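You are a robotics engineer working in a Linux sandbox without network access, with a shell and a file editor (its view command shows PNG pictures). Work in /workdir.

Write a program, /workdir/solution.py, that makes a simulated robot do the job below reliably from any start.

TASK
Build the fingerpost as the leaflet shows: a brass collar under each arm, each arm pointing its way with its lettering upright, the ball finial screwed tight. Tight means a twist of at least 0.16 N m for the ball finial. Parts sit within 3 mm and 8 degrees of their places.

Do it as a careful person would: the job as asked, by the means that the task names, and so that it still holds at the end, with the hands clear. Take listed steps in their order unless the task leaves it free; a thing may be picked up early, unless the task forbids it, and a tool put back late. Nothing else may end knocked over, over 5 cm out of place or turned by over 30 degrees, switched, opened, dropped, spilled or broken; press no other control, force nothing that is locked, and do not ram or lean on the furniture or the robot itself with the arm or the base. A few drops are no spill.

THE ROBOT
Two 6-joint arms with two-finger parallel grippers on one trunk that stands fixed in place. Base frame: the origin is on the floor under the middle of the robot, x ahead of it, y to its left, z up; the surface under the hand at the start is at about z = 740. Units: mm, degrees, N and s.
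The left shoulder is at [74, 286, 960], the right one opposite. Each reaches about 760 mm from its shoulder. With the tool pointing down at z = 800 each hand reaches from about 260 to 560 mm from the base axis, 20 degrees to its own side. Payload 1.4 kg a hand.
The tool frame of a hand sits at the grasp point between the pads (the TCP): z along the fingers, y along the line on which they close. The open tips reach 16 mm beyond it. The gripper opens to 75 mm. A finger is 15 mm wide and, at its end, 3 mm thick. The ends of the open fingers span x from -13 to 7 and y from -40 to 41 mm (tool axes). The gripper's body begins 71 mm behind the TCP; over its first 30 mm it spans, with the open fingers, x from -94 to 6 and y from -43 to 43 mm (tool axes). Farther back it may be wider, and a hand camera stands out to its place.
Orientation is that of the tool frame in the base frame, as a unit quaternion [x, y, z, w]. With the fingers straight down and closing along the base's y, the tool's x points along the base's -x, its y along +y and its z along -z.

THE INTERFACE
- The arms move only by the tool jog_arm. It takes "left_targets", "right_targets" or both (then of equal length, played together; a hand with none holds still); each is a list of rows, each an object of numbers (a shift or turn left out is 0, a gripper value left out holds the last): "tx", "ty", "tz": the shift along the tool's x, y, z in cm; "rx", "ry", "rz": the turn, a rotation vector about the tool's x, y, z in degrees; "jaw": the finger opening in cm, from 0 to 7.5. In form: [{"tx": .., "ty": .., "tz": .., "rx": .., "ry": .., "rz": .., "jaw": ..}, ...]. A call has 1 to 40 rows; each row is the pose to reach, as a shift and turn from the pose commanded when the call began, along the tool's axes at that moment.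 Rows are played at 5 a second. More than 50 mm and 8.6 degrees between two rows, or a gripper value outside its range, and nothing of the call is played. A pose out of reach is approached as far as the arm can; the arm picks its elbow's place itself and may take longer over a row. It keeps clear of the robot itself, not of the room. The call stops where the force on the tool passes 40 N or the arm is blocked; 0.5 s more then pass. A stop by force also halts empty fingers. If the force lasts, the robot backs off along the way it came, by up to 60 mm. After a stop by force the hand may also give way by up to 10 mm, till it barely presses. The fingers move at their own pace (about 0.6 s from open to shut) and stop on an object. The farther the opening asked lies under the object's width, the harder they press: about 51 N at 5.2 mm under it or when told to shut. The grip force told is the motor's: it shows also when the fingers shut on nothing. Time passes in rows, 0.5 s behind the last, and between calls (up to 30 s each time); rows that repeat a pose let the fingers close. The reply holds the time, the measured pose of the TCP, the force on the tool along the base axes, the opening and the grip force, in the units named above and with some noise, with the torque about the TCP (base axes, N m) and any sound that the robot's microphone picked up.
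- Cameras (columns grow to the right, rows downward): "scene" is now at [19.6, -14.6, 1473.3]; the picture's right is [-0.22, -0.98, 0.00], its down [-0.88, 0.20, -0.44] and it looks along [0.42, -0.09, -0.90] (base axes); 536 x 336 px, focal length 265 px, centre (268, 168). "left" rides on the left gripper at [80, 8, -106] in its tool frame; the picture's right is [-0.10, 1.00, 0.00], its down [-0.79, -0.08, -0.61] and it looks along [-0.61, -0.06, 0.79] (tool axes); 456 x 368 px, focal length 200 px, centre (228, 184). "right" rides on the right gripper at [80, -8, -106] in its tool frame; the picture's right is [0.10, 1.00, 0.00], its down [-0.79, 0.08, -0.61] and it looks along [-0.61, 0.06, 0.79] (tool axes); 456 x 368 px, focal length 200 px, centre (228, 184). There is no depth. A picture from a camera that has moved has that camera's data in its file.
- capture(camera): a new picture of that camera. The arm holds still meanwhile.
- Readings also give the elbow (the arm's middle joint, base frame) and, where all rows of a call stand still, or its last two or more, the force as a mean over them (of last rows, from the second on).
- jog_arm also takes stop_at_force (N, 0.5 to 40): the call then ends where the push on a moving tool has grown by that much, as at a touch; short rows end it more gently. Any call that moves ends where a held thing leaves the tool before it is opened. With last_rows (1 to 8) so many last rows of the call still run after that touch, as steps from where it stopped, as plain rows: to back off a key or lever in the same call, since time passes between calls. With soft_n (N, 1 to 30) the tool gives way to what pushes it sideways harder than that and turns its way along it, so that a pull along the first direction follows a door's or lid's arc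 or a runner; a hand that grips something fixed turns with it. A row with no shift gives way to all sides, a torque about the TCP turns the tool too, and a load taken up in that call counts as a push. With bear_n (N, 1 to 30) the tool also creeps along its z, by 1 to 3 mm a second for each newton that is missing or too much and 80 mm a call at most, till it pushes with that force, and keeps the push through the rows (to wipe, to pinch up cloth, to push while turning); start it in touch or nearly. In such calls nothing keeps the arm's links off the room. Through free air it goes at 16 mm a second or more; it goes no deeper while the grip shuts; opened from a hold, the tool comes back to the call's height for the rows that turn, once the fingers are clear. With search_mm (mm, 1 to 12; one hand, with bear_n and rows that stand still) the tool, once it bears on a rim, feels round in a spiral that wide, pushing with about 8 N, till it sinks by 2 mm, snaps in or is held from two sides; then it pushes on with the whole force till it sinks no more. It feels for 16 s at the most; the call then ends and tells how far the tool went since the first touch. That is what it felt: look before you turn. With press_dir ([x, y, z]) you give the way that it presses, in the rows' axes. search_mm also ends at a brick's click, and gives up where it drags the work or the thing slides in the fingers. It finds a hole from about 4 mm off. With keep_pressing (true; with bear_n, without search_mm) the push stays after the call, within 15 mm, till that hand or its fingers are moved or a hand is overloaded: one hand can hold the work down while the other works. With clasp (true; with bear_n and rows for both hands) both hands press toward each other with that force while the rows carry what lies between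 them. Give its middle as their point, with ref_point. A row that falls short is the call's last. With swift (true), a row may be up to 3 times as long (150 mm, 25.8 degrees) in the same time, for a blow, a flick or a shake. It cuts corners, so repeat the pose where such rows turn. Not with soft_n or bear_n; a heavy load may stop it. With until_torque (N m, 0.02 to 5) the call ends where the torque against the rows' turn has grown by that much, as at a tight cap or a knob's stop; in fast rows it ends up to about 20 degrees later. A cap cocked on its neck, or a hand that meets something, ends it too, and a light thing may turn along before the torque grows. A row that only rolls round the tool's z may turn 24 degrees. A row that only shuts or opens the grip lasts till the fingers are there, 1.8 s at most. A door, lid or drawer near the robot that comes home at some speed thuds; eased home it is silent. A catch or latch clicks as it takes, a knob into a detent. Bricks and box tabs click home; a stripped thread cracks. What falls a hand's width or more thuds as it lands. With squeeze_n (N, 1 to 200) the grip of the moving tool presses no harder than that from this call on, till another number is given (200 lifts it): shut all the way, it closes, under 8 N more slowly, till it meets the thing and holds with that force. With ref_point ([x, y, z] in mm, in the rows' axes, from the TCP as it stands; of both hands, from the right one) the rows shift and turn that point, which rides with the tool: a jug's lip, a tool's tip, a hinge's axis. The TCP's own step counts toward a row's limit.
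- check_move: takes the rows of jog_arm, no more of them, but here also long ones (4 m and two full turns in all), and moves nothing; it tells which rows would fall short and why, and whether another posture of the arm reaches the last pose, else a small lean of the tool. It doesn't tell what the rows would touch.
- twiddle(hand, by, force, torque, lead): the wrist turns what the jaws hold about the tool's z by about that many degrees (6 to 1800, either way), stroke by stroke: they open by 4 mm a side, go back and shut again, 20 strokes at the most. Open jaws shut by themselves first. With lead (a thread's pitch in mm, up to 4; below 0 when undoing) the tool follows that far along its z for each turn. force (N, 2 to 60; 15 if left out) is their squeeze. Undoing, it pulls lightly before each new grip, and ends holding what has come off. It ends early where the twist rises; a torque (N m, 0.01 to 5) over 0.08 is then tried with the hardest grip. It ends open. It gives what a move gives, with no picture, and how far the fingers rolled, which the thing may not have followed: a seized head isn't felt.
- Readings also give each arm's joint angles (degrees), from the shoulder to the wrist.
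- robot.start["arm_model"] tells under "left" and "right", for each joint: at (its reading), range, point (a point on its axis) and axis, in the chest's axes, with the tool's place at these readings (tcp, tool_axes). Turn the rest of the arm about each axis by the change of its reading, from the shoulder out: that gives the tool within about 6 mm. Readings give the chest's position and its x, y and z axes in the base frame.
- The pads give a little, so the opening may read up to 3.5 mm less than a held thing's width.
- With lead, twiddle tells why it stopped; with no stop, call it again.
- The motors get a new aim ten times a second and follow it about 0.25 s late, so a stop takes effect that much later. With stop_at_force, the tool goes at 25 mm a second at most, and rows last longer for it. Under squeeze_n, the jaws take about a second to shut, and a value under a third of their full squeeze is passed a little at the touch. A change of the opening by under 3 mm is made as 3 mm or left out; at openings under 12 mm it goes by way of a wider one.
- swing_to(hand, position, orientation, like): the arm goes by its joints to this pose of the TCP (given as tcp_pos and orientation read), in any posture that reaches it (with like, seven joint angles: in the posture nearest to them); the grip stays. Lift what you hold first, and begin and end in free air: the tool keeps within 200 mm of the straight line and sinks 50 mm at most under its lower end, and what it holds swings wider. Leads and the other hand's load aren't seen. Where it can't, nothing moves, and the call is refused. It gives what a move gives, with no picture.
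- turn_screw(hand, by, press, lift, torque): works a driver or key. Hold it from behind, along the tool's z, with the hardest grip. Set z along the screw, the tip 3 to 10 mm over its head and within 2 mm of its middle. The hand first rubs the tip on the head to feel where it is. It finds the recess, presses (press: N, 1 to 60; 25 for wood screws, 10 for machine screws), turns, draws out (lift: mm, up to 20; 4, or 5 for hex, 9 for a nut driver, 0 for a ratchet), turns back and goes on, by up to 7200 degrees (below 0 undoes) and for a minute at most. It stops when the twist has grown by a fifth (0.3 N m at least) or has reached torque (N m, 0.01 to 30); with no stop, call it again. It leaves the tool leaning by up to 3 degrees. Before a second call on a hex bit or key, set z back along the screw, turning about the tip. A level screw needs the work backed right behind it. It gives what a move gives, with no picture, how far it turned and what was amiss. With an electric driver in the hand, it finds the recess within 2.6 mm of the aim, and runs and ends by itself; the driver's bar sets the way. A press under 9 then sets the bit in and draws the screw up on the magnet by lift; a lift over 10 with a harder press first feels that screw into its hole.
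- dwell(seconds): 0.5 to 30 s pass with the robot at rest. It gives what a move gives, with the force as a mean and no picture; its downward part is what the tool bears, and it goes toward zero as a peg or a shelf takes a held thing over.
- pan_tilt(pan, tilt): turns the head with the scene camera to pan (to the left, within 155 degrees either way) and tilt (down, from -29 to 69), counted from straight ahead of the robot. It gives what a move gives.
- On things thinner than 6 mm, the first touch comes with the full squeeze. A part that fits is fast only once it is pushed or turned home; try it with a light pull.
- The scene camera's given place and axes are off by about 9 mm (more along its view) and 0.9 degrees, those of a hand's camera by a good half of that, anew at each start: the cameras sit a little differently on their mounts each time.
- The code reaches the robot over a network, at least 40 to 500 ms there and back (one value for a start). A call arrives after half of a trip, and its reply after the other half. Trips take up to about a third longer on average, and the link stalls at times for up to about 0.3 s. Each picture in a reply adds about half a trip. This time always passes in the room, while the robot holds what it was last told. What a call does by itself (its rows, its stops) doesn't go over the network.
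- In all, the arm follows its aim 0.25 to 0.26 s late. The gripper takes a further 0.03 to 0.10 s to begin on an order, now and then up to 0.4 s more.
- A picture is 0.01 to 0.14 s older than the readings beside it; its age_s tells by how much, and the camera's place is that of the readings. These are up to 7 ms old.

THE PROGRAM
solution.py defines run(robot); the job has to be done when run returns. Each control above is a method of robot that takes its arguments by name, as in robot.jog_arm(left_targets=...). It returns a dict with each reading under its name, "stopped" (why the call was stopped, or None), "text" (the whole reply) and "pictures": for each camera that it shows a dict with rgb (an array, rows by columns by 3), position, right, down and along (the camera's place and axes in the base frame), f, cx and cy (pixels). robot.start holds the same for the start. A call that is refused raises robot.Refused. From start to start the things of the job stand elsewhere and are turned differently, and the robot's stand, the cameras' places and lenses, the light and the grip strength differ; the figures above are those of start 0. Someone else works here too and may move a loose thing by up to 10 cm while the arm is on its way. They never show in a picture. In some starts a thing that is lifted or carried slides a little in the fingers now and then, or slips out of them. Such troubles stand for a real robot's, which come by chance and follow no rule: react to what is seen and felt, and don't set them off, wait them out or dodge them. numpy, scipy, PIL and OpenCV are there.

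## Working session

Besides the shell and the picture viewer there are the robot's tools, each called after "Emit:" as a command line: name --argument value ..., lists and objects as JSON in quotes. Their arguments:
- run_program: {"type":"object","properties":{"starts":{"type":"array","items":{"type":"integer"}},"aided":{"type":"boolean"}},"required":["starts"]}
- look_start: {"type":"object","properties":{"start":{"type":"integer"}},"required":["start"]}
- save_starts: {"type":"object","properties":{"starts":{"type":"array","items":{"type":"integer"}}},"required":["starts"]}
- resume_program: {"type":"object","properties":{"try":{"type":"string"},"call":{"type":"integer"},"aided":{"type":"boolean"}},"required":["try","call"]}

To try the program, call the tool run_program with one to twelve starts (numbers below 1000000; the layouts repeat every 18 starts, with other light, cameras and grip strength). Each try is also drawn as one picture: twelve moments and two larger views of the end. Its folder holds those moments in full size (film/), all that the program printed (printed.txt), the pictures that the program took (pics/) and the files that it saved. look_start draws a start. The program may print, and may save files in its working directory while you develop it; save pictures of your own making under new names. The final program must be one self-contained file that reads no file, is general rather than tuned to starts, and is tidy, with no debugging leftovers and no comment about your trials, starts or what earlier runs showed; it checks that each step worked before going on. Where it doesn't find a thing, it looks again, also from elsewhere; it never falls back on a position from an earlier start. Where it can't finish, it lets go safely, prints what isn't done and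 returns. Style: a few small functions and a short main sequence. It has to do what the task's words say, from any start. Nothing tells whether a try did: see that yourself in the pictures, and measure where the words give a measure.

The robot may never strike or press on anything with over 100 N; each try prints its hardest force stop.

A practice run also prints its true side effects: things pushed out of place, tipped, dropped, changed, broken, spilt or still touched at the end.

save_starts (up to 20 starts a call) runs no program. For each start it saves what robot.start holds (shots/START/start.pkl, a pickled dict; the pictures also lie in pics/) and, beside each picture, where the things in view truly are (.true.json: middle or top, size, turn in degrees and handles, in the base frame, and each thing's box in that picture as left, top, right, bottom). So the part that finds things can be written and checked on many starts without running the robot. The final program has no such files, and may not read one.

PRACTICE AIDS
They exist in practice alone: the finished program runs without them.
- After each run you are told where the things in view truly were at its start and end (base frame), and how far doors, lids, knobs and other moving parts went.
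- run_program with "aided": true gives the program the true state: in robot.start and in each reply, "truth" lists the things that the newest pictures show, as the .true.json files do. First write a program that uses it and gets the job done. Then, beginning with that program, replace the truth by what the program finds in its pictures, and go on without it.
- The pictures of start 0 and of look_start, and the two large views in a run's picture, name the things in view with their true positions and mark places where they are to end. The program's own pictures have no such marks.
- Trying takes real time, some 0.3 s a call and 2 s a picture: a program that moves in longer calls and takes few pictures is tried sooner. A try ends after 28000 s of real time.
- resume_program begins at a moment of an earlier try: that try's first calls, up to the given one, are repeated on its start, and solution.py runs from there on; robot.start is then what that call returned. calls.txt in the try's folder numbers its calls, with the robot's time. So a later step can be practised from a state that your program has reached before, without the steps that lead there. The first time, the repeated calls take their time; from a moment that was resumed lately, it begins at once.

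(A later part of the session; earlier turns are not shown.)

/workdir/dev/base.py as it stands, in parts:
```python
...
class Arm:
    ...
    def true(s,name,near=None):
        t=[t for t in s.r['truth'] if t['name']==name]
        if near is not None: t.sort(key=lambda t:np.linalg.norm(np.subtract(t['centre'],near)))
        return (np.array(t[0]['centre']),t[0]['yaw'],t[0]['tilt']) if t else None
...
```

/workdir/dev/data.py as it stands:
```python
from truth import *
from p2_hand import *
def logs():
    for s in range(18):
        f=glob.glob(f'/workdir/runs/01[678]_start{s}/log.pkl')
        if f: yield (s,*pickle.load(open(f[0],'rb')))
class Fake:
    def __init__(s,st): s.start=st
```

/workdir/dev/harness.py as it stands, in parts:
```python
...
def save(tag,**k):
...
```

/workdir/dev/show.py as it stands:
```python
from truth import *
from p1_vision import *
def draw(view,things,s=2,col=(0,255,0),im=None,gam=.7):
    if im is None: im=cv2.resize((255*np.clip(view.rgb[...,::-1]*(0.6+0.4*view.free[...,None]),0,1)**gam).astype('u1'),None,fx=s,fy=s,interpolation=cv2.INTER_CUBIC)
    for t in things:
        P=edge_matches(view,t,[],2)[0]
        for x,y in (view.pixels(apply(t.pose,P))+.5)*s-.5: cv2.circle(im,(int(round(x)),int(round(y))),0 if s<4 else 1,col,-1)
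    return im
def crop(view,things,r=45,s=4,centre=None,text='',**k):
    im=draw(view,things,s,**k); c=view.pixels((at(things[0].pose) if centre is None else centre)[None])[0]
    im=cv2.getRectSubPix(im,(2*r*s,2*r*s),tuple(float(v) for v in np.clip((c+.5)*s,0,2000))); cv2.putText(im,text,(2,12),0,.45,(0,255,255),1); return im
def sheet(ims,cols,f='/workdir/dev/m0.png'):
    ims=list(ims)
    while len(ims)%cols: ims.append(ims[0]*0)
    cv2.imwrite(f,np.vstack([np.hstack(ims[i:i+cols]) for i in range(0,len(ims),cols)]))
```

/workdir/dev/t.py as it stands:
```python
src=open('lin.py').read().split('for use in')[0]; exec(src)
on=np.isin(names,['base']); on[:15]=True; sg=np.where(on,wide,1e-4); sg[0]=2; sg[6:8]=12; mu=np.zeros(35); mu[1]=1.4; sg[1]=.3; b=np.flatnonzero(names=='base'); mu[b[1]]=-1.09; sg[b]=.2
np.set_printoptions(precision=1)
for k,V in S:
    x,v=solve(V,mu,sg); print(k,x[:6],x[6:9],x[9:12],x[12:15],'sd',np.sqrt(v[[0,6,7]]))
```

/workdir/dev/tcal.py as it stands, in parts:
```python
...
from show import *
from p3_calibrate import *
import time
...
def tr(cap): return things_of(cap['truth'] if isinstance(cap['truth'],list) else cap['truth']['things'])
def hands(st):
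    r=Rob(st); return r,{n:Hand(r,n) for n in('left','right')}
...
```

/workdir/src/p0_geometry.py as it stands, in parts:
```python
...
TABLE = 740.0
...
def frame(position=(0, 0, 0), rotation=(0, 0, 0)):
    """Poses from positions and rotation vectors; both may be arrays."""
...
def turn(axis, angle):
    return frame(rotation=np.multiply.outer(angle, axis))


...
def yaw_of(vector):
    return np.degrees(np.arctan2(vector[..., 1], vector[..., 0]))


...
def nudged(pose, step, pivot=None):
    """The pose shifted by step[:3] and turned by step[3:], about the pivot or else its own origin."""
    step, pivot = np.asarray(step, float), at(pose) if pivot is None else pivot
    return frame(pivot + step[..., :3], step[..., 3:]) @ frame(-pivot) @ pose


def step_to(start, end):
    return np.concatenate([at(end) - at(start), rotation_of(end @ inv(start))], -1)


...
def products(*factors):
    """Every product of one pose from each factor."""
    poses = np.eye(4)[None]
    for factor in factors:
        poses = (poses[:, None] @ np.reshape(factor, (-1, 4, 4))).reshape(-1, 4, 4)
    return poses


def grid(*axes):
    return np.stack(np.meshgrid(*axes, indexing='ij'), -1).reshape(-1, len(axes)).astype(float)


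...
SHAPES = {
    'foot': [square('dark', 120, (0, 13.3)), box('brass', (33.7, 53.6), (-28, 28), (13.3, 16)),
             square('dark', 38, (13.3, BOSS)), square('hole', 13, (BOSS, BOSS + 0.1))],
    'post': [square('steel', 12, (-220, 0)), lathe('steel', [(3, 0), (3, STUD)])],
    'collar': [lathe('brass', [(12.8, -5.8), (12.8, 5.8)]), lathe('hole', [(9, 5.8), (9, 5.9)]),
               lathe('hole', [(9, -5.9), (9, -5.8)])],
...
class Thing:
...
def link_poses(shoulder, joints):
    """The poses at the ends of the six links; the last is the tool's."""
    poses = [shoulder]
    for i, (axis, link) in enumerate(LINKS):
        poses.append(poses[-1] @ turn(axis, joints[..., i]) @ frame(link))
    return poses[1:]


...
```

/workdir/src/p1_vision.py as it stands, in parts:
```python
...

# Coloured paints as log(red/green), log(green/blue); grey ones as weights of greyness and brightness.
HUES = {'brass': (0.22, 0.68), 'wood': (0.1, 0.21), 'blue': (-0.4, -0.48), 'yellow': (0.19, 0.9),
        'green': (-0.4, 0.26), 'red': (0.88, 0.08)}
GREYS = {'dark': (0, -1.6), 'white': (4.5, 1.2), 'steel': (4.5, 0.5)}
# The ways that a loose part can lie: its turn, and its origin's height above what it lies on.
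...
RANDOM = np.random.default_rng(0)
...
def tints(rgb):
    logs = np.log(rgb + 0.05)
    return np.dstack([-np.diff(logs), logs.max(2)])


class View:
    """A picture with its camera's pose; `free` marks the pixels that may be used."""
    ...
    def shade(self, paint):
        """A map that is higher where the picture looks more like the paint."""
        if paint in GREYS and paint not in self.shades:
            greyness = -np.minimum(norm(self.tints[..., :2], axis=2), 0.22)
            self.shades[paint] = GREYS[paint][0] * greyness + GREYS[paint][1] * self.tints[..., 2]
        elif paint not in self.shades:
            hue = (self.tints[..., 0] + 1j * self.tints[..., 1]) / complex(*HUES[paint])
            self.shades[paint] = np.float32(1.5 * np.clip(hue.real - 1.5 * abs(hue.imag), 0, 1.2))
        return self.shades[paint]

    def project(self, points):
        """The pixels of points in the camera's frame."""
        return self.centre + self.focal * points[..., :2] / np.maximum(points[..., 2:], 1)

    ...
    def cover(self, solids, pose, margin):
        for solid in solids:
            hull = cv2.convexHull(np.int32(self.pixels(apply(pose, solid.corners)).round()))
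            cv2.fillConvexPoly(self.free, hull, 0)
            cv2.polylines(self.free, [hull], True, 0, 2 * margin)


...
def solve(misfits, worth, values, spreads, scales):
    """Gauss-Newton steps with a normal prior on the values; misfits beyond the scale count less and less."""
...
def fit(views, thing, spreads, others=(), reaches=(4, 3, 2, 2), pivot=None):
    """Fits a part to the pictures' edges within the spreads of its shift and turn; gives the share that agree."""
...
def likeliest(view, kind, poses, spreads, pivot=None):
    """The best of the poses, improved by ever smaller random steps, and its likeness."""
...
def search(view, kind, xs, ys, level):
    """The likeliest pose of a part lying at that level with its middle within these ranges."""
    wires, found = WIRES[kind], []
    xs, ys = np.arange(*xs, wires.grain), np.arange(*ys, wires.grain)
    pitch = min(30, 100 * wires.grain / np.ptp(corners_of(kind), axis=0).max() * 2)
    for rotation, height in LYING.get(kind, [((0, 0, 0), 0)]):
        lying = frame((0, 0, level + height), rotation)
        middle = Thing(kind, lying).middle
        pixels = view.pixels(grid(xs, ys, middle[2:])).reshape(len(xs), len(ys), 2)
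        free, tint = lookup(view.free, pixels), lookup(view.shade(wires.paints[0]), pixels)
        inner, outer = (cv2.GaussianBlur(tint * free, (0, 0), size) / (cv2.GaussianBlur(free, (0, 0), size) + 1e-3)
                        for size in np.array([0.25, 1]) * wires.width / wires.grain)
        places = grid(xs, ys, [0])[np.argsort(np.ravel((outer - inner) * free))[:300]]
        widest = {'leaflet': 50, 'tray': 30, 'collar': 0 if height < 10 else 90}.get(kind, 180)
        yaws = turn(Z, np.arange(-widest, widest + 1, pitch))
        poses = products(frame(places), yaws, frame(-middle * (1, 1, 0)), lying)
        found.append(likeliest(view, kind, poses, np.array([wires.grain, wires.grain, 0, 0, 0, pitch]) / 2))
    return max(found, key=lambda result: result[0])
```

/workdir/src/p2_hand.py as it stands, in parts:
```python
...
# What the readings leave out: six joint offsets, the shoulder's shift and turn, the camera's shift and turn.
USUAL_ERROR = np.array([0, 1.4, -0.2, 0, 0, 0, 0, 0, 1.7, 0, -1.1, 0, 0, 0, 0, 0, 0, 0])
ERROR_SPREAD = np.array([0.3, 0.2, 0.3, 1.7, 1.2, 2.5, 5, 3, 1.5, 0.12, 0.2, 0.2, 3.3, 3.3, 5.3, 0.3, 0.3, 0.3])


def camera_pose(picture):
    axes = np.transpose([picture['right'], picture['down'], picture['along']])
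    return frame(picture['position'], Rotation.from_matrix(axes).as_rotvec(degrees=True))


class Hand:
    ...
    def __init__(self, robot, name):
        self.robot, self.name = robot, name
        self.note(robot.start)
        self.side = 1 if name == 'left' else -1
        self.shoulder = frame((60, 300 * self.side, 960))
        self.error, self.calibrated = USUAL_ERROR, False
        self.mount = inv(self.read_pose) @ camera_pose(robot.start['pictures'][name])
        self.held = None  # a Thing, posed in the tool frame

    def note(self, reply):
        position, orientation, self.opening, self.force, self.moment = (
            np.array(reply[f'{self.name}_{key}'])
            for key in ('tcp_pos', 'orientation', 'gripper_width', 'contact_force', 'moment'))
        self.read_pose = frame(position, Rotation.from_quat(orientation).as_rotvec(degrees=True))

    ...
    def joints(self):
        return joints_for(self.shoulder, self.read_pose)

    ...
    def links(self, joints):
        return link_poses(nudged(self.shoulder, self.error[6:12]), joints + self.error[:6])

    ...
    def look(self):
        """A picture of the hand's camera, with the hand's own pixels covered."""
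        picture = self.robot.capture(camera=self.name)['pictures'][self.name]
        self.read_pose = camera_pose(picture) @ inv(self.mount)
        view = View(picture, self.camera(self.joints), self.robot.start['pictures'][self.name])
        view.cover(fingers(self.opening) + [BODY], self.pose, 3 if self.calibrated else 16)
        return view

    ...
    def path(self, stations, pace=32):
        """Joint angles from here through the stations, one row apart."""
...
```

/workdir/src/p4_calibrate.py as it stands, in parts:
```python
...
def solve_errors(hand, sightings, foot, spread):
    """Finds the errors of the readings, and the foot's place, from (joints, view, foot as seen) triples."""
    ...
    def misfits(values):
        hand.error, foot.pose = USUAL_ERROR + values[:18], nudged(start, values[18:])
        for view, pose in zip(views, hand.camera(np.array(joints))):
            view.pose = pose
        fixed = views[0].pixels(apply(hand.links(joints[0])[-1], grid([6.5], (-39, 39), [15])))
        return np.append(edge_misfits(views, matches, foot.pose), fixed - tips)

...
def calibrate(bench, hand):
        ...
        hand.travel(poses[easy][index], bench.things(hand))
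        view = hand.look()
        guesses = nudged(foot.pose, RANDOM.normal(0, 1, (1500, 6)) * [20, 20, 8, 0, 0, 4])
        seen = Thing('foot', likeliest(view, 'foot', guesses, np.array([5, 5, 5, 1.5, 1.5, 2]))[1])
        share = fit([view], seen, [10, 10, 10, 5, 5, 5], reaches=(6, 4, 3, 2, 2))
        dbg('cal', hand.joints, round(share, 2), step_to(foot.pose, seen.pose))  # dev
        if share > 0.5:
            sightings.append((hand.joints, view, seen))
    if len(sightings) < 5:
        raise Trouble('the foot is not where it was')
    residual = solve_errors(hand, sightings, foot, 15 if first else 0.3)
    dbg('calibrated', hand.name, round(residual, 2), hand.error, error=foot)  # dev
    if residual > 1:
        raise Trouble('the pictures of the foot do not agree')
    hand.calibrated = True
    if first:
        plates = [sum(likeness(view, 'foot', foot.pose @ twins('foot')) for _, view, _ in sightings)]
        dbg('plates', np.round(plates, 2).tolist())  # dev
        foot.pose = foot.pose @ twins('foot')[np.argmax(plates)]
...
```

```bash
cd /workdir/runs/021_start0; ls pics | head -80 | tr '\n' ' '; python - <<'E'
import cv2,glob,numpy as np
fs=sorted(glob.glob('pics/*.png'))
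g=lambda n:[f for f in fs if n in f]
r=g('right'); s=g('scene')
ims=[cv2.imread(f) for f in (r[-7],r[-5],r[-3])] 
print(r,s)
E
```

```text
000_left.json 000_left.png 000_right.json 000_right.png 000_scene.json 000_scene.png 005_scene.json 005_scene.png 008_right.json 008_right.png 010_right.json 010_right.png 013_right.json 013_right.png 015_right.json 015_right.png 017_right.json 017_right.png 020_right.json 020_right.png 022_right.json 022_right.png 025_right.json 025_right.png 030_left.json 030_left.png 032_left.json 032_left.png 035_left.json 035_left.png 037_left.json 037_left.png 039_left.json 039_left.png 042_left.json 042_left.png 044_left.json 044_left.png 046_left.json 046_left.png 052_right.json 052_right.png 057_right.json 057_right.png 078_right.json 078_right.png 081_right.json 081_right.png 085_right.json 085_right.png 106_right.json 106_right.png 109_scene.json 109_scene.png 112_left.json 112_left.png 115_scene.json 115_scene.png 118_right.json 118_right.png 121_scene.json 121_scene.png 124_left.json 124_left.png 127_scene.json 127_scene.png 131_left.json 131_left.png ['pics/000_right.png', 'pics/008_right.png', 'pics/010_right.png', 'pics/013_right.png', 'pics/015_right.png', 'pics/017_right.png', 'pics/020_right.png', 'pics/022_right.png', 'pics/025_right.png', 'pics/052_right.png', 'pics/057_right.png', 'pics/078_right.png', 'pics/081_right.png', 'pics/085_right.png', 'pics/106_right.png', 'pics/118_right.png'] ['pics/000_scene.png', 'pics/005_scene.png', 'pics/109_scene.png', 'pics/115_scene.png', 'pics/121_scene.png', 'pics/127_scene.png']
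```

```bash
cd /workdir/dev; export OMP_NUM_THREADS=1; cat >> t.py <<'E'
print('----')
np.set_printoptions(precision=2)
sg[0]=.4
X=np.array([solve(V,mu,sg)[0] for k,V in S]); side=np.array([1 if k[1]=='left' else -1 for k,V in S])
A=np.c_[X[:,[0,3,4,5]],side,np.ones(len(X))]
for i in(6,7,8):
    c=np.linalg.lstsq(A,X[:,i],rcond=None)[0]; print(i,c,(X[:,i]-A@c).std())
A=np.c_[X[:,[3,4,5]]*side[:,None],X[:,[3,4,5]],side,np.ones(len(X))]
for i in(6,7,8):
    c=np.linalg.lstsq(A,X[:,i],rcond=None)[0]; print(i,c,(X[:,i]-A@c).std())
print(np.corrcoef(X[:,:15].T).round(1))
E
python t.py | sed -n '/----/,$p'; cd ../runs/021_start0; python - <<'E'
import cv2,numpy as np
a=[cv2.resize(cv2.imread('pics/%s.png'%f),(684,552),interpolation=cv2.INTER_CUBIC) for f in('081_right','106_right')]
b=cv2.resize(cv2.imread('pics/109_scene.png')[:230,60:490],(1368,732),interpolation=cv2.INTER_CUBIC)
cv2.imwrite('/workdir/dev/m0.png',np.vstack([np.hstack(a),b]))
E
```

```text
----
6 [-2.16  4.34  0.66  0.11 -0.65  0.26] 2.016913226232357
7 [-7.01 -0.08  2.88 -0.64  0.42 -0.34] 0.7570301133610277
8 [-1.68 -0.78  0.15 -0.01  0.15  1.69] 1.3950378337617797
6 [ 0.44  0.84  0.09  4.3   0.07  0.2  -0.3   0.08] 1.767948464268463
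7 [ 0.24 -0.    0.   -0.15  1.49 -0.61  0.56 -0.67] 1.2005749445774438
8 [ 0.02  0.23  0.07 -0.79 -0.22 -0.01  0.24  1.57] 1.3919502524275855
[[ 1.  -0.1 -0.1 -0.1  0.8 -0.3 -0.1  0.5 -0.1 -0.3 -0.1  0.1  0.2 -0.1 -0.1]
 [-0.1  1.  -0.5 -0.3 -0.1 -0.1 -0.4  0.1  0.5  0.2 -0.2  0.  -0.1  0.  -0.4]
 [-0.1 -0.5  1.   0.2 -0.1  0.   0.4 -0.1  0.2 -0.3  0.2 -0.1  0.1  0.2  0.4]
 [-0.1 -0.3  0.2  1.  -0.2  0.1  1.  -0.3 -0.7 -0.4  0.1 -0.1  0.  -0.2  0.1]
 [ 0.8 -0.1 -0.1 -0.2  1.  -0.4 -0.2  0.8  0.1 -0.2 -0.1  0.   0.3  0.1 -0.2]
 [-0.3 -0.1  0.   0.1 -0.4  1.   0.1 -0.7 -0.1  0.2 -0.   0.  -0.3 -0.4  0.1]
 [-0.1 -0.4  0.4  1.  -0.2  0.1  1.  -0.3 -0.5 -0.4  0.1 -0.1  0.1 -0.1  0.2]
 [ 0.5  0.1 -0.1 -0.3  0.8 -0.7 -0.3  1.   0.2 -0.1 -0.  -0.1  0.5  0.3 -0.1]
 [-0.1  0.5  0.2 -0.7  0.1 -0.1 -0.5  0.2  1.   0.1 -0.1 -0.1 -0.1  0.4 -0. ]
 [-0.3  0.2 -0.3 -0.4 -0.2  0.2 -0.4 -0.1  0.1  1.   0.   0.1 -0.3 -0.3 -0.1]
 [-0.1 -0.2  0.2  0.1 -0.1 -0.   0.1 -0.  -0.1  0.   1.   0.3 -0.  -0.1  0.1]
 [ 0.1  0.  -0.1 -0.1  0.   0.  -0.1 -0.1 -0.1  0.1  0.3  1.  -0.  -0.2 -0. ]
 [ 0.2 -0.1  0.1  0.   0.3 -0.3  0.1  0.5 -0.1 -0.3 -0.  -0.   1.   0.1 -0. ]
 [-0.1  0.   0.2 -0.2  0.1 -0.4 -0.1  0.3  0.4 -0.3 -0.1 -0.2  0.1  1.   0.1]
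 [-0.1 -0.4  0.4  0.1 -0.2  0.1  0.2 -0.1 -0.  -0.1  0.1 -0.  -0.   0.1  1. ]]
```

View /workdir/dev/m0.png

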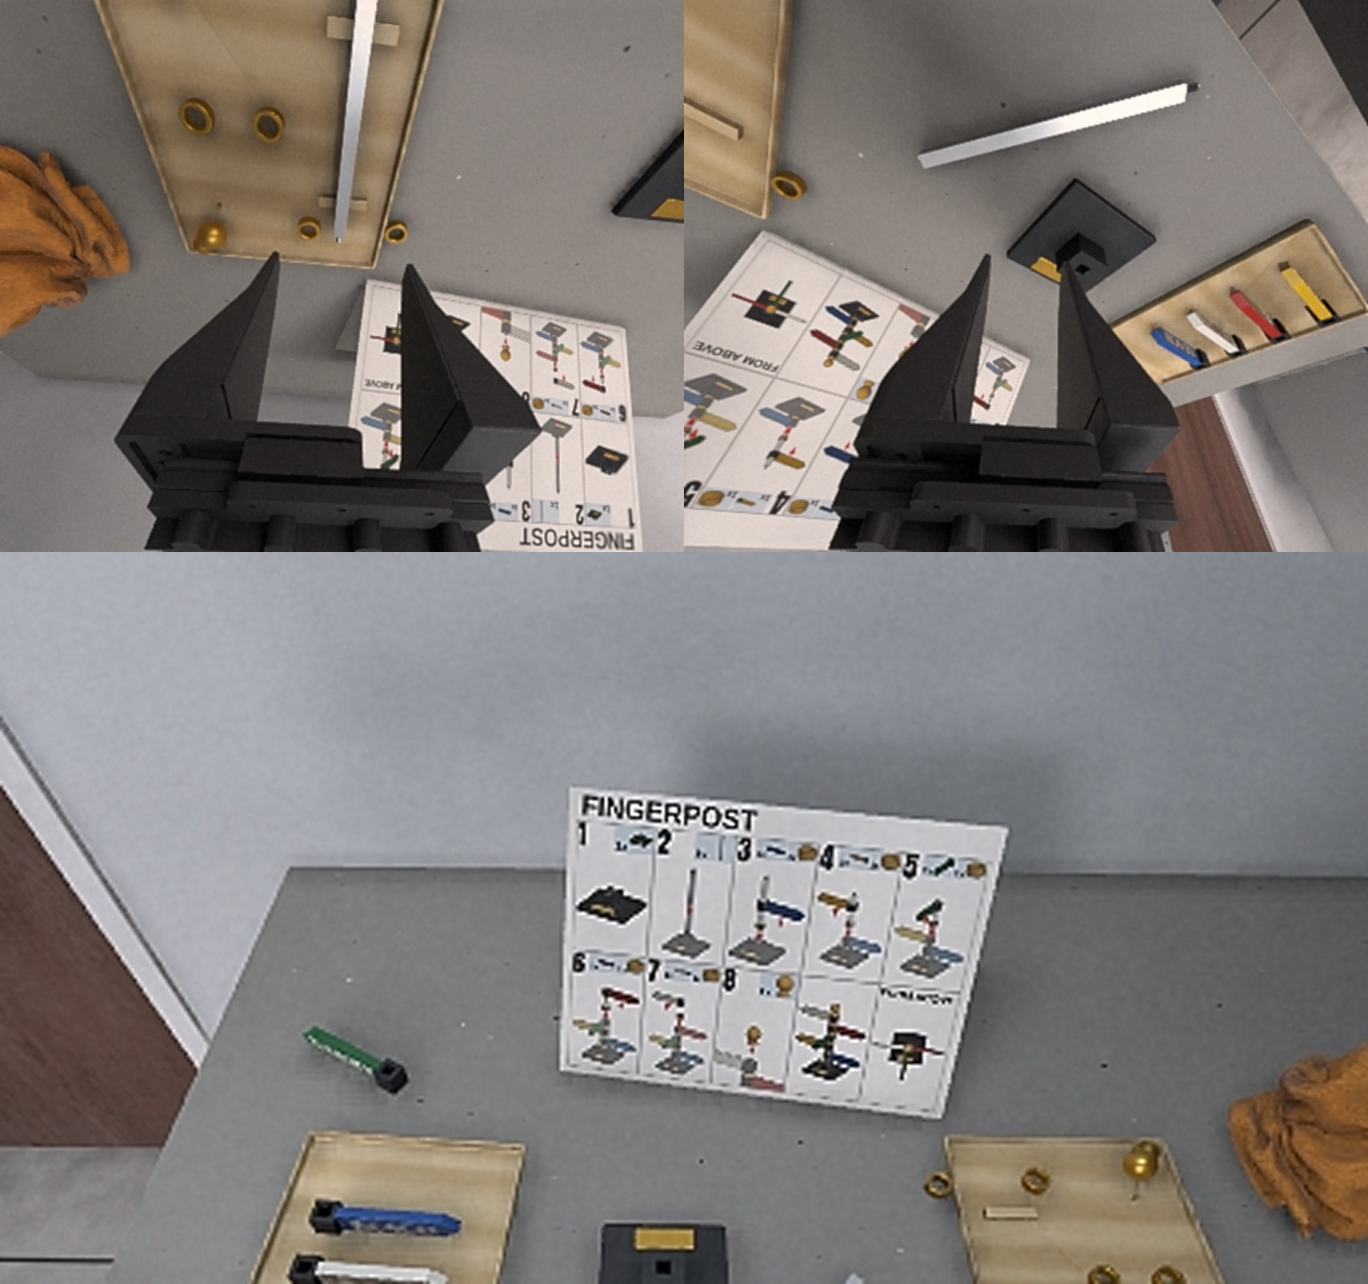

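```bash
cd /workdir/src; python - <<'E'
s=open('p2_hand.py').read()
s=s.replace('''USUAL_ERROR = np.array([0, 1.4, -0.2, 0, 0, 0, 0, 0, 1.7, 0, -1.1, 0, 0, 0, 0, 0, 0, 0])
ERROR_SPREAD = np.array([0.3, 0.2, 0.3, 1.7, 1.2, 2.5, 5, 3, 1.5, 0.12, 0.2, 0.2, 3.3, 3.3, 5.3, 0.3, 0.3, 0.3])
''','''USUAL_ERROR = np.array([0, 1.4, -0.2, 0, 0, 0, 0, 0, 1.7, 0, -1.1, 0, 0, 0, 0, 0, 0, 0])
ERROR_SPREAD = np.array([0.5, 0.2, 0.3, 2, 1.3, 2.6, 2, 1, 1.4, 0.12, 0.2, 0.2, 3.3, 3.3, 5.5, 0.3, 0.3, 0.3])
''')
s=s.replace('''        self.error, self.calibrated = USUAL_ERROR, False
''','''        self.correct(np.zeros(18))
        self.calibrated = False
''')
s=s.replace('''    def note(self, reply):''','''    def correct(self, unusual):
        """Takes on errors beyond the usual ones; the joints' offsets leave the tool in place at a middle posture."""
        middle = np.array([-8 * self.side, 30, 85, 65, 0, -8 * self.side])
        before, after = at(link_poses(self.shoulder, np.array([middle, middle + unusual[:6]]))[-1])
        self.error = USUAL_ERROR + unusual
        self.true_shoulder = frame(before - after) @ nudged(self.shoulder, self.error[6:12])

    def note(self, reply):''')
s=s.replace("nudged(self.shoulder, self.error[6:12]), ","self.true_shoulder, ")
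open('p2_hand.py','w').write(s)
s=open('p4_calibrate.py').read()
s=s.replace("        hand.error, foot.pose = USUAL_ERROR + values[:18], nudged(start, values[18:])\n","        hand.correct(values[:18])\n        foot.pose = nudged(start, values[18:])\n")
s=s.replace("15 if first else 0.3","15 if first else 2")
s=s.replace("    if len(sightings) < 5:","    save('cal', views=[s[1] for s in sightings], joints=[s[0] for s in sightings], seen=[s[2] for s in sightings], mount=hand.mount, foot=foot)  # dev\n    if len(sightings) < 5:")
open('p4_calibrate.py','w').write(s)
E
cd ../dev; sed -i 's/from p3_calibrate import/from p4_calibrate import/' tcal.py; cat > t.py <<'E'
from tcal import *
import builtins; builtins.dbg=lambda *a,**k:0
def one(s,st,log):
    r,H=hands(st); T=tr(log[0][3]); true=[t for t in T if t.kind=='foot'][0]; foot=Thing("foot",true.pose)
    for n,spread in(("right",15),("left",2)):
        h=H[n]; S=[]
        for c,tag,rd,cap in log:
            if c==n and tag[0]=='cal':
                h.note(rd); r.cap=cap; v=h.look()
                if h.joints[2]<33: continue
                sc,p=likeliest(v,'foot',nudged(foot.pose,RANDOM.normal(0,1,(1500,6))*[18,18,8,0,0,4]),np.array([5,5,5,1.5,1.5,2]))
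                t=Thing('foot',p); sh=fit([v],t,[10,10,10,5,5,5],reaches=(6,4,3,2,2))
                if sh>.5: S.append((h.joints,v,t))
        e=solve_errors(h,S,foot,spread); h.calibrated=True; E={'look':[],'near':[]}
        for c,tag,rd,cap in log:
            if c==n and tag[0] in E and tag[1].kind in('collar','blue','red','yellow'):
                h.note(rd); r.cap=cap; v=h.look(); u=min([u for u in tr(cap) if u.kind==tag[1].kind] or [tag[1]],key=lambda u:norm(u.middle-tag[1].middle)); t=Thing(u.kind,u.pose)
                t.pose=likeliest(v,t.kind,nudged(t.pose,RANDOM.normal(0,1,(300,6))*[5,5,2,0,0,1]),np.array([1.5,1.5,1,0,0,.5]))[1]
                if fit([v],t,[4,4,3,.5,.5,2])>.7: E[tag[0]].append(at(t.pose)-at(u.pose))
        print(s,n[0],len(S),'res %.2f'%e,h.error[:6],h.error[12:15],'foot',step_to(true.pose,foot.pose)[[0,1,5]],'look',np.mean(E['look'],0),np.std(E['look'],0),'near',np.mean(E['near'],0),np.std(E['near'],0),flush=True)
for s,st,log in logs():
    if s%2==int(sys.argv[1]): one(s,st,log)
E
export OMP_NUM_THREADS=1; (python t.py 0 > /tmp/a.txt 2>&1 &  python t.py 1 > /tmp/b.txt 2>&1; wait); cat /tmp/a.txt /tmp/b.txt
```

```text
0 r 8 res 0.42 [-0.   1.4  0.  -1.8 -0.2 -2.3] [ 0.7 -6.3 -2.2] foot [-0.4 -1.3  0.4] look [-1.   0.4 -0.3] [0.5 0.5 1. ] near [ 2.5 -0.5 -1.2] [0.6 0.8 0.4]
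0 l 3 res 0.40 [-0.2  1.4 -0.3 -2.8  0.5 -0.5] [ 3.6 -2.9 -0.1] foot [-0.4 -1.   0.6] look [ 0.8  2.8 -1. ] [0.4 0.3 0.3] near [ 2.7  4.2 -0.1] [0.6 0.8 0.3]
2 r 6 res 0.35 [-0.   1.3 -0.   1.1 -1.  -0.6] [-2.5  5.  -3.5] foot [-0.1  0.6  0.7] look [0.6 1.4 1.2] [1.  0.8 1.3] near [ 3.5  0.8 -0.2] [0.4 0.9 0.4]
2 l 3 res 0.35 [-0.1  1.4 -0.2 -3.7 -0.3 -5.6] [-1.3 -0.2  4.9] foot [0.1 0.6 0.7] look [ 0.8  4.5 -0.8] [0.3 0.5 0.7] near [ 1.5  7.3 -0.3] [0.2 1.4 0.6]
4 r 3 res 0.41 [-0.   1.4 -0.2 -3.  -1.5 -2.6] [3.  2.2 1.6] foot [-1.2  2.2  0.7] look [ 2.5  0.8 -1.5] [1.5 0.9 0.6] near [ 6.4 -1.1 -2.2] [1.1 1.6 0.6]
4 l 8 res 0.44 [ 0.2  1.3  0.1  2.   0.  -1.6] [-5.   0.6 -2.1] foot [-0.4  1.6  0.4] look [-1.4 -0.5  0.5] [0.2 0.4 0.5] near [-1.7 -0.1  0.3] [0.4 0.7 0.3]
6 r 5 res 0.64 [-0.   1.3  0.1  2.2 -0.6  0.1] [0.2 0.1 6.1] foot [0.4 1.7 0.8] look [-0.1  3.4  0.3] [0.3 1.  0.8] near [ 2.6  1.9 -1.1] [0.4 0.3 0.6]
6 l 2 res 0.48 [-0.4  1.4 -0.2 -0.5 -0.6  0.2] [-2.8 -6.6 -2.9] foot [2.  0.5 0.8] look [-0.9  1.6 -1.7] [0.6 0.7 0.2] near [-4.1 -2.5 -3.6] [0.5 1.9 0.3]
10 r 6 res 0.56 [-0.   1.3  0.2  1.3 -0.3 -0.6] [ 1.9 -4.4 -4.5] foot [ 0.3  2.4 -0.1] look [0.7 2.9 1.6] [0.6 0.6 1.1] near [2.9 1.9 1.4] [1.6 0.5 0.8]
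10 l 8 res 0.46 [ 0.1  1.3  0.2  0.1  1.5 -5. ] [-2.4  0.2 -9.4] foot [ 0.1  2.2 -0.2] look [-0.3  0.5  0.5] [0.2 0.7 0.6] near [-0.3  1.  -0.4] [0.3 1.  0.7]
12 r 2 res 0.58 [-0.1  1.4 -0.2  1.3 -2.8  0.1] [ -5.    0.2 -11.1] foot [-5.8 -1.5  2.3] look [-4.4 -1.6  2.9] [1.  1.5 0.7] near [-2.2 -1.4  0.3] [0.9 1.2 0.4]
12 l 3 res 0.43 [-0.6  1.4 -0.3 -0.  -2.5  3.3] [  0.5  -0.6 -11.1] foot [-2.8 -1.8  2.3] look [-6.2  1.4 -1.3] [0.3 0.3 0.6] near [-2.   3.8 -0.8] [0.5 1.7 0.9]
14 r 1 res 0.19 [ 0.1  1.4 -0.2 -0.4 -0.6  1.7] [-5.2  3.1 25.7] foot [21.2 14.3  0.6] look [20.  -1.9 -3.1] [0.2 4.4 1. ] near [23.2 -3.7  1.5] [0.8 1.9 0.7]
14 l 5 res 0.49 [ 1.1  1.4  0.1 -1.5 -0.3 -2. ] [1.4 3.9 6.5] foot [14.2 10.1  0.8] look [ 1.5  7.1 -0.4] [1.  2.5 0.1] near [1.5 6.2 0.2] [0.5 2.  0.4]
16 r 5 res 1.13 [-0.1  1.4 -0.2 -1.4 -2.4 -9. ] [-5.7  3.  -0.8] foot [ 2.1 17.9  7.6] look [5.6 4.5 4.6] [5.6 8.3 0.4] near [7.9 1.6 9.5] [2.7 0.7 1.6]
16 l 5 res 1.23 [ 0.9  1.3 -0.3  0.6 -1.7 -3.1] [ 0.5 -1.2 -2.2] foot [ 3.6 14.8  6.6] look [-13.5  -0.3   2.7] [0.9 3.1 1.6] near [-6.9 -3.   1.4] [0.4 3.1 0.5]
1 r 5 res 0.47 [ 0.   1.3 -0.1  1.9  1.   3.1] [-3.  -4.   4.4] foot [ 3.5  2.5 -0.4] look [ 0.5  2.2 -1.5] [0.5 0.6 1.3] near [ 1.9  1.9 -0.2] [0.9 0.9 0.4]
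1 l 8 res 0.48 [-0.2  1.3  0.1 -0.  -1.1  0.1] [ 4.9 -0.2 -5.6] foot [2.2 0.5 0.2] look [ 0.1 -0.3 -0.3] [0.6 0.4 0.3] near [ 0.6 -0.2  0. ] [0.6 0.1 0.1]
3 r 5 res 0.42 [ 0.   1.3 -0.1  0.2  1.   2.2] [1.9 1.5 5.1] foot [ 1.8 -0.4 -0.4] look [ 0.7  0.9 -0.5] [1.1 1.  0.6] near [ 3.4  0.3 -1. ] [0.5 0.4 0.4]
3 l 3 res 0.58 [-0.2  1.4 -0.2  1.1  0.3 -3.5] [ -1.4  -2.  -10.8] foot [ 2.6 -1.9 -0.2] look [ 2.   2.  -1.1] [0.9 0.8 0.6] near [0.6 2.6 0.9] [0.3 2.  0.4]
5 r 6 res 0.49 [-0.   1.4  0.2  0.7 -0.6  0.5] [ 1.3 -1.  -1.7] foot [-0.   2.1  0.4] look [0.3 2.8 0.5] [0.9 0.7 1.2] near [1.3 2.3 1.2] [1.  0.7 0.5]
5 l 6 res 0.68 [-0.   1.4 -0.   1.3 -0.3 -0.5] [-8.5 -2.5 -0.4] foot [ 0.2 -0.4  0.5] look [ 0.2  3.1 -1.3] [0.3 0.5 1.2] near [-0.1  5.9 -1.3] [0.2 0.8 1.1]
7 r 5 res 0.45 [-0.   1.3 -0.  -0.  -2.3  3.5] [1.2 6.2 5.6] foot [-2.9  2.2  0.7] look [1.1 1.6 0.3] [1.9 1.  1.6] near [ 4.   0.8 -0.1] [1.1 1.6 0.7]
7 l 6 res 0.46 [ 0.1  1.4 -0.1 -1.1  1.1 -1.4] [-2.7 -3.6 -8.3] foot [-0.9  1.1  0.2] look [-0.9  2.3 -0.3] [0.4 0.1 0.3] near [ 1.2  2.5 -1. ] [0.1 0.4 0.1]
9 r 4 res 0.52 [-0.   1.4  0.1  1.9 -1.5 -1.8] [-3.8 -3.1  0.1] foot [ 0.6  5.5 -0.2] look [ 3.2  4.4 -1.6] [1.1 1.9 0.3] near [ 6.6  3.1 -2.2] [0.9 2.2 0.3]
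9 l 5 res 0.50 [-0.3  1.3 -0.1 -0.9 -0.3  2.2] [ 1.8  0.6 -2.5] foot [1.3 2.4 0.3] look [-2.   3.4  1.1] [0.2 0.  0.4] near [-0.9  4.2  0.3] [0.3 0.5 0.9]
11 r 3 res 0.29 [-0.   1.4 -0.2 -0.5 -1.2 -2.7] [-1.9  1.5  5.3] foot [1.2 4.1 1.6] look [ 1.7  2.3 -1.8] [1.2 1.  0.5] near [ 4.5  1.1 -1. ] [0.6 1.4 0.8]
11 l 3 res 0.47 [-0.3  1.3 -0.3  2.1 -4.2 -2.3] [ 3.9 -2.8  0.4] foot [3.1 2.2 1.7] look [-5.9  0.7  1.7] [0.2 0.5 0.2] near [-3.1  1.   2.1] [0.4 2.5 1.2]
Traceback (most recent call last):
  File "/workdir/dev/t.py", line 22, in <module>
    if s%2==int(sys.argv[1]): one(s,st,log)
                              ~~~^^^^^^^^^^
  File "/workdir/dev/t.py", line 14, in one
    e=solve_errors(h,S,foot,spread); h.calibrated=True; E={'look':[],'near':[]}
  File "/workdir/src/p4_calibrate.py", line 19, in solve_errors
    joints, views, seen = zip(*sightings)
    ^^^^^^^^^^^^^^^^^^^
ValueError: not enough values to unpack (expected 3, got 0)
```

```bash
cd /workdir/dev; cat > t.py <<'E'
from tcal import *
import time
from p3_bench import *
ims=[]
for s,st,log in logs():
    p=log[0][3]['pictures']['scene']; v=View(p,camera_pose(p),st['pictures']['scene']); o=[]
    for k in range(2):
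        sc,pose=search(v,'leaflet',(180,900),(-620,620),TABLE); o.append('%.2f %s %d'%(sc,at(pose)[:2],yaw_of(pose[:3,0])))
    t0=time.time(); P=products(frame(grid(np.arange(450,900,20),np.arange(-400,400,20),[TABLE])),turn(Z,np.arange(-30,31,10)))
    sc,pose=likeliest(v,'leaflet',P,np.array([10,10,4,0,0,4])); t=Thing('leaflet',pose); sh=fit([v],t,[15,15,8,1,1,4],reaches=(6,4,3,2))
    print(s,o,'| %.2f %s %d | %.2f %s %d'%(sc,at(pose)[:2],yaw_of(pose[:3,0]),sh,at(t.pose),yaw_of(t.pose[:3,0])),'%.1fs'%(time.time()-t0))
    ims.append(draw(v,[t],1,col=(0,0,255))[20:200,100:440])
sheet(ims[:16],4)
E
export OMP_NUM_THREADS=1; python t.py
```

```text
0 ['0.32 [ 599.9 -229. ] -8', '0.33 [ 599.9 -227.7] -8'] | 0.43 [605.  -94.3] -8 | 0.77 [602.3 -92.9 754.5] -9 0.2s
1 ['0.41 [588.3 143.2] 8', '0.41 [587.9 140.6] 9'] | 0.42 [599.2 145.3] 9 | 0.79 [592.7 150.8 742. ] 4 0.2s
2 ['0.53 [ 618.1 -191.4] 4', '0.53 [ 618.  -190.4] 4'] | 0.54 [ 601.1 -192.2] 4 | 0.88 [ 607.1 -189.6  748.3] 3 0.2s
3 ['0.36 [ 760.9 -182.6] 21', '0.36 [ 761.2 -182.9] 21'] | 0.37 [ 753.6 -184.2] 21 | 0.73 [ 751.5 -173.4  754.5] 19 0.2s
4 ['0.42 [701.2 -62.1] 0', '0.42 [701.3 -61.2] 0'] | 0.43 [700.2 -56.8] 0 | 0.87 [707.7 -61.3 739.7] 0 0.2s
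5 ['0.49 [647.7 104.1] 1', '0.49 [649.1 106.3] 0'] | 0.49 [649.4 104.5] 1 | 0.90 [655.6 105.9 740.7] 0 0.1s
6 ['0.43 [750.3 -71.1] 3', '0.43 [749.5 -72. ] 3'] | 0.46 [738.7 -74.3] 3 | 0.94 [739.2 -76.6 740.8] 5 0.1s
7 ['0.45 [718.   10.6] -15', '0.45 [718.1  11.1] -15'] | 0.48 [706.3  11.8] -15 | 0.92 [691.3  14.8 761.9] -17 0.1s
9 ['0.43 [733.3  81.2] 0', '0.43 [733.2  80.8] 0'] | 0.44 [723.1  76.2] 0 | 0.88 [721.5  79.1 751.4] 0 0.2s
10 ['0.49 [712.6  98. ] -3', '0.49 [714.5 100. ] -3'] | 0.50 [699.8 101.4] -5 | 0.88 [703.3 104.2 751.6] -8 0.2s
11 ['0.44 [752.5  48.3] 1', '0.44 [753.7  48.1] 1'] | 0.44 [750.2  46.7] 1 | 0.92 [737.5  48.4 750.9] 0 0.2s
12 ['0.58 [703.1 149.9] -3', '0.58 [703.2 151.3] -4'] | 0.58 [698.4 148. ] -3 | 0.86 [698.3 147.6 734.1] -4 0.2s
13 ['0.41 [774.4 131. ] 0', '0.41 [771.3 131.4] 0'] | 0.45 [767.3 136.6] -4 | 0.79 [745.5 133.9 763.9] -5 0.1s
14 ['0.38 [766.8  53.8] -6', '0.38 [766.2  53.7] -6'] | 0.41 [754.5  55. ] -7 | 0.88 [745.   54.8 754.7] -8 0.1s
15 ['0.41 [664.8 138.7] -4', '0.41 [665.6 137.7] -3'] | 0.45 [643.2 139.3] -7 | 0.86 [648.5 138.3 751.8] -6 0.2s
16 ['0.40 [671.8 196.6] 13', '0.40 [671.9 194.8] 14'] | 0.40 [676.3 195.1] 14 | 0.79 [670.6 201.5 747.9] 9 0.1s
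17 ['0.47 [710.4 -73.9] -11', '0.46 [709.9 -72. ] -12'] | 0.49 [698.7 -70.2] -12 | 0.87 [710.7 -69.7 745.3] -13 0.1s
```

View /workdir/dev/m0.png

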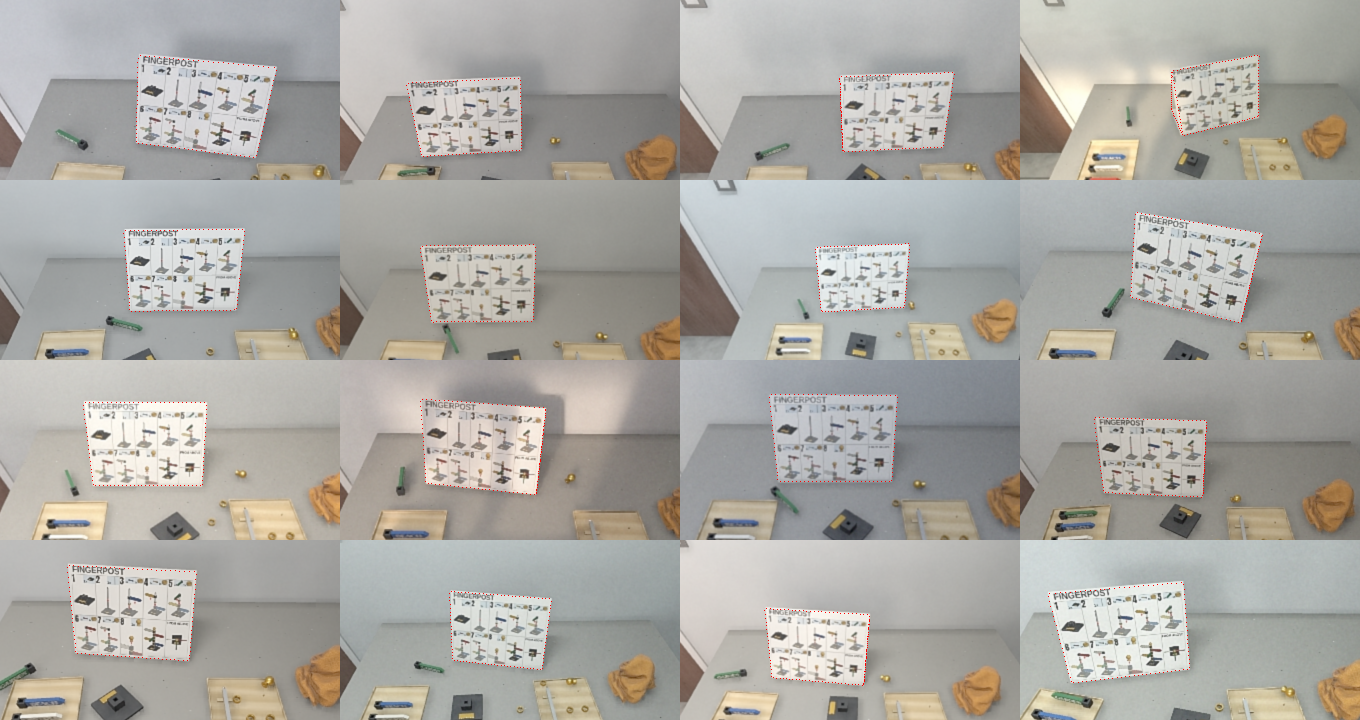

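```bash
cd /workdir/src; python - <<'E'
s=open('p1_vision.py').read()
old=s[s.index("        places = grid(xs, ys, [0])"):s.index("        poses = products(frame(places)")]
new='''        widest = {'leaflet': 40, 'tray': 30, 'collar': 0 if height < 10 else 90}.get(kind, 180)
        yaws = turn(Z, np.arange(-widest, widest + 1, pitch))
        places = grid(xs, ys, [0])[np.argsort(np.ravel((outer - inner) * free))[:2500 if kind == 'leaflet' else 300]]
'''
s=s.replace(old,new)
old=s[s.index("        if paint in GREYS and paint not"):s.index("    def project")]
new='''        if paint in self.shades:
            return self.shades[paint]
        if paint in GREYS:
            greyness, brightness = -np.minimum(norm(self.tints[..., :2], axis=2), 0.22), self.tints[..., 2]
            around = cv2.medianBlur(np.uint8(np.clip(128 + 60 * brightness, 0, 255)), 41) / 60 - 128 / 60
            shade = np.dstack([greyness, brightness, np.minimum(abs(brightness - around), 0.3)]) @ GREYS[paint]
        else:
            hue = (self.tints[..., 0] + 1j * self.tints[..., 1]) / complex(*HUES[paint])
            shade = 1.5 * np.clip(hue.real - 1.5 * abs(hue.imag), 0, 1.2)
        return self.shades.setdefault(paint, np.float32(shade))

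'''
s=s.replace(old,new)
s=s.replace("grey ones as weights of greyness and brightness.","grey ones as weights of greyness, brightness and contrast.")
s=s.replace("GREYS = {'dark': (0, -1.6), 'white': (4.5, 1.2), 'steel': (4.5, 0.5)}","GREYS = {'dark': (0, -1.6, 0), 'white': (4.5, 1.2, 0), 'steel': (4.5, 0.3, 2)}")
open('p1_vision.py','w').write(s)
E
cd ../dev; cat > pic.py <<'E'
from show import *
from p2_hand import camera_pose
def loadpic(f):
    j=json.load(open(f.replace('.png','.json'))); j=dict(j); j['rgb']=cv2.imread(f)[...,::-1].copy(); return j
def picview(f):
    p=loadpic(f); cam=f.split('_')[-1][:-4]; import os
    return View(p,camera_pose(p),loadpic(os.path.dirname(f)+'/000_%s.png'%cam))
def unview(d):
    v=View.__new__(View); v.__dict__.update(d); v.rgb=np.float32(v.rgb); v.free=np.float32(v.free); v.tints=tints(v.rgb)-v.neutral; v.shades={}; return v
def load(f):
    d=pickle.load(open(f,'rb'))
    def big(v):
        if isinstance(v,list): return [big(w) for w in v]
        if isinstance(v,dict) and 'rgb' in v: return unview(v)
        if isinstance(v,tuple) and len(v)==2 and isinstance(v[0],str): return Thing(*v)
        return v
    return {k:big(v) for k,v in d.items()}
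E
cat ../runs/021_start0/pics/109_scene.json | head -c 600; echo; cat > t.py <<'E'
from tcal import *
from pic import *
import p1_vision
for G in((4.5,.5,0),(4.5,.3,2),(3,.2,3.5),(2,0,4)):
  p1_vision.GREYS['steel']=G; o=[]
  for f,m in(('021_start0/pics/109_scene.png',(300,-109)),('021_start0/pics/127_scene.png',(300,-109)),(sorted(glob.glob('/workdir/runs/021_start16/pics/*scene.png'))[2][14:],(344,15)),('021_start0/pics/106_right.png',(300,-109))):
    v=picview('/workdir/runs/'+f); sc,p=search(v,'post',(180,900),(-620,620),TABLE) if 'scene' in f else search(v,'post',(270,330),(-140,-80),TABLE); t=Thing('post',p); v.cover(SHAPES['post'],p,2); s2=search(v,'post',(180,900),(-620,620),TABLE)[0]
    o.append('%.2f/%.2f(%d)'%(sc,s2,norm(t.middle[:2]-m)))
  for s,st,log in logs():
    if s>7: break
    p=log[0][3]['pictures']['scene']; v=View(p,camera_pose(p),st['pictures']['scene']); u=[t for t in tr(log[0][3]) if t.kind=='post'][0]
    sc,p=search(v,'post',(180,900),(-620,620),TABLE+12); t=Thing('post',p); v.cover(SHAPES['post'],p,2); s2=search(v,'post',(180,900),(-620,620),TABLE)[0]
    o.append('%.2f/%.2f(%d)'%(sc,s2,norm(t.middle-u.middle)))
  print(G,*o,flush=True)
E
export OMP_NUM_THREADS=1; python t.py
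```

```text
{"position": [37.0, 0.1, 1489.5], "right": [0.0009, -1.0, 0.0], "down": [-0.7876, -0.0007, -0.6163], "along": [0.6162, 0.0006, -0.7876], "f": 265.2, "cx": 268.0, "cy": 168.0, "age_s": 0.032}
(4.5, 0.5, 0) 0.30/0.16(439) 0.30/0.17(439) 0.33/0.17(476) 0.27/0.42(8) 0.48/0.30(11) 0.53/0.29(13) 0.49/0.30(15) 0.43/0.28(21) 0.49/0.29(7) 0.49/0.33(10) 0.40/0.25(8) 0.55/0.35(11)
(4.5, 0.3, 2) 0.29/0.40(439) 0.36/0.29(53) 0.32/0.25(472) 0.30/0.41(5) 0.52/0.30(9) 0.50/0.34(13) 0.46/0.30(15) 0.39/0.30(18) 0.47/0.29(10) 0.44/0.29(10) 0.38/0.24(5) 0.54/0.37(10)
(3, 0.2, 3.5) 0.60/0.33(2) 0.62/0.33(2) 0.34/0.33(472) 0.39/0.40(6) 0.32/0.31(183) 0.34/0.33(14) 0.30/0.28(194) 0.28/0.25(637) 0.30/0.29(249) 0.29/0.25(636) 0.30/0.27(206) 0.33/0.31(228)
(2, 0, 4) 0.37/0.30(310) 0.37/0.31(312) 0.36/0.37(294) 0.39/0.39(7) 0.37/0.31(183) 0.29/0.28(677) 0.33/0.30(202) 0.26/0.22(637) 0.32/0.28(630) 0.20/0.23(581) 0.32/0.31(211) 0.33/0.28(216)
```

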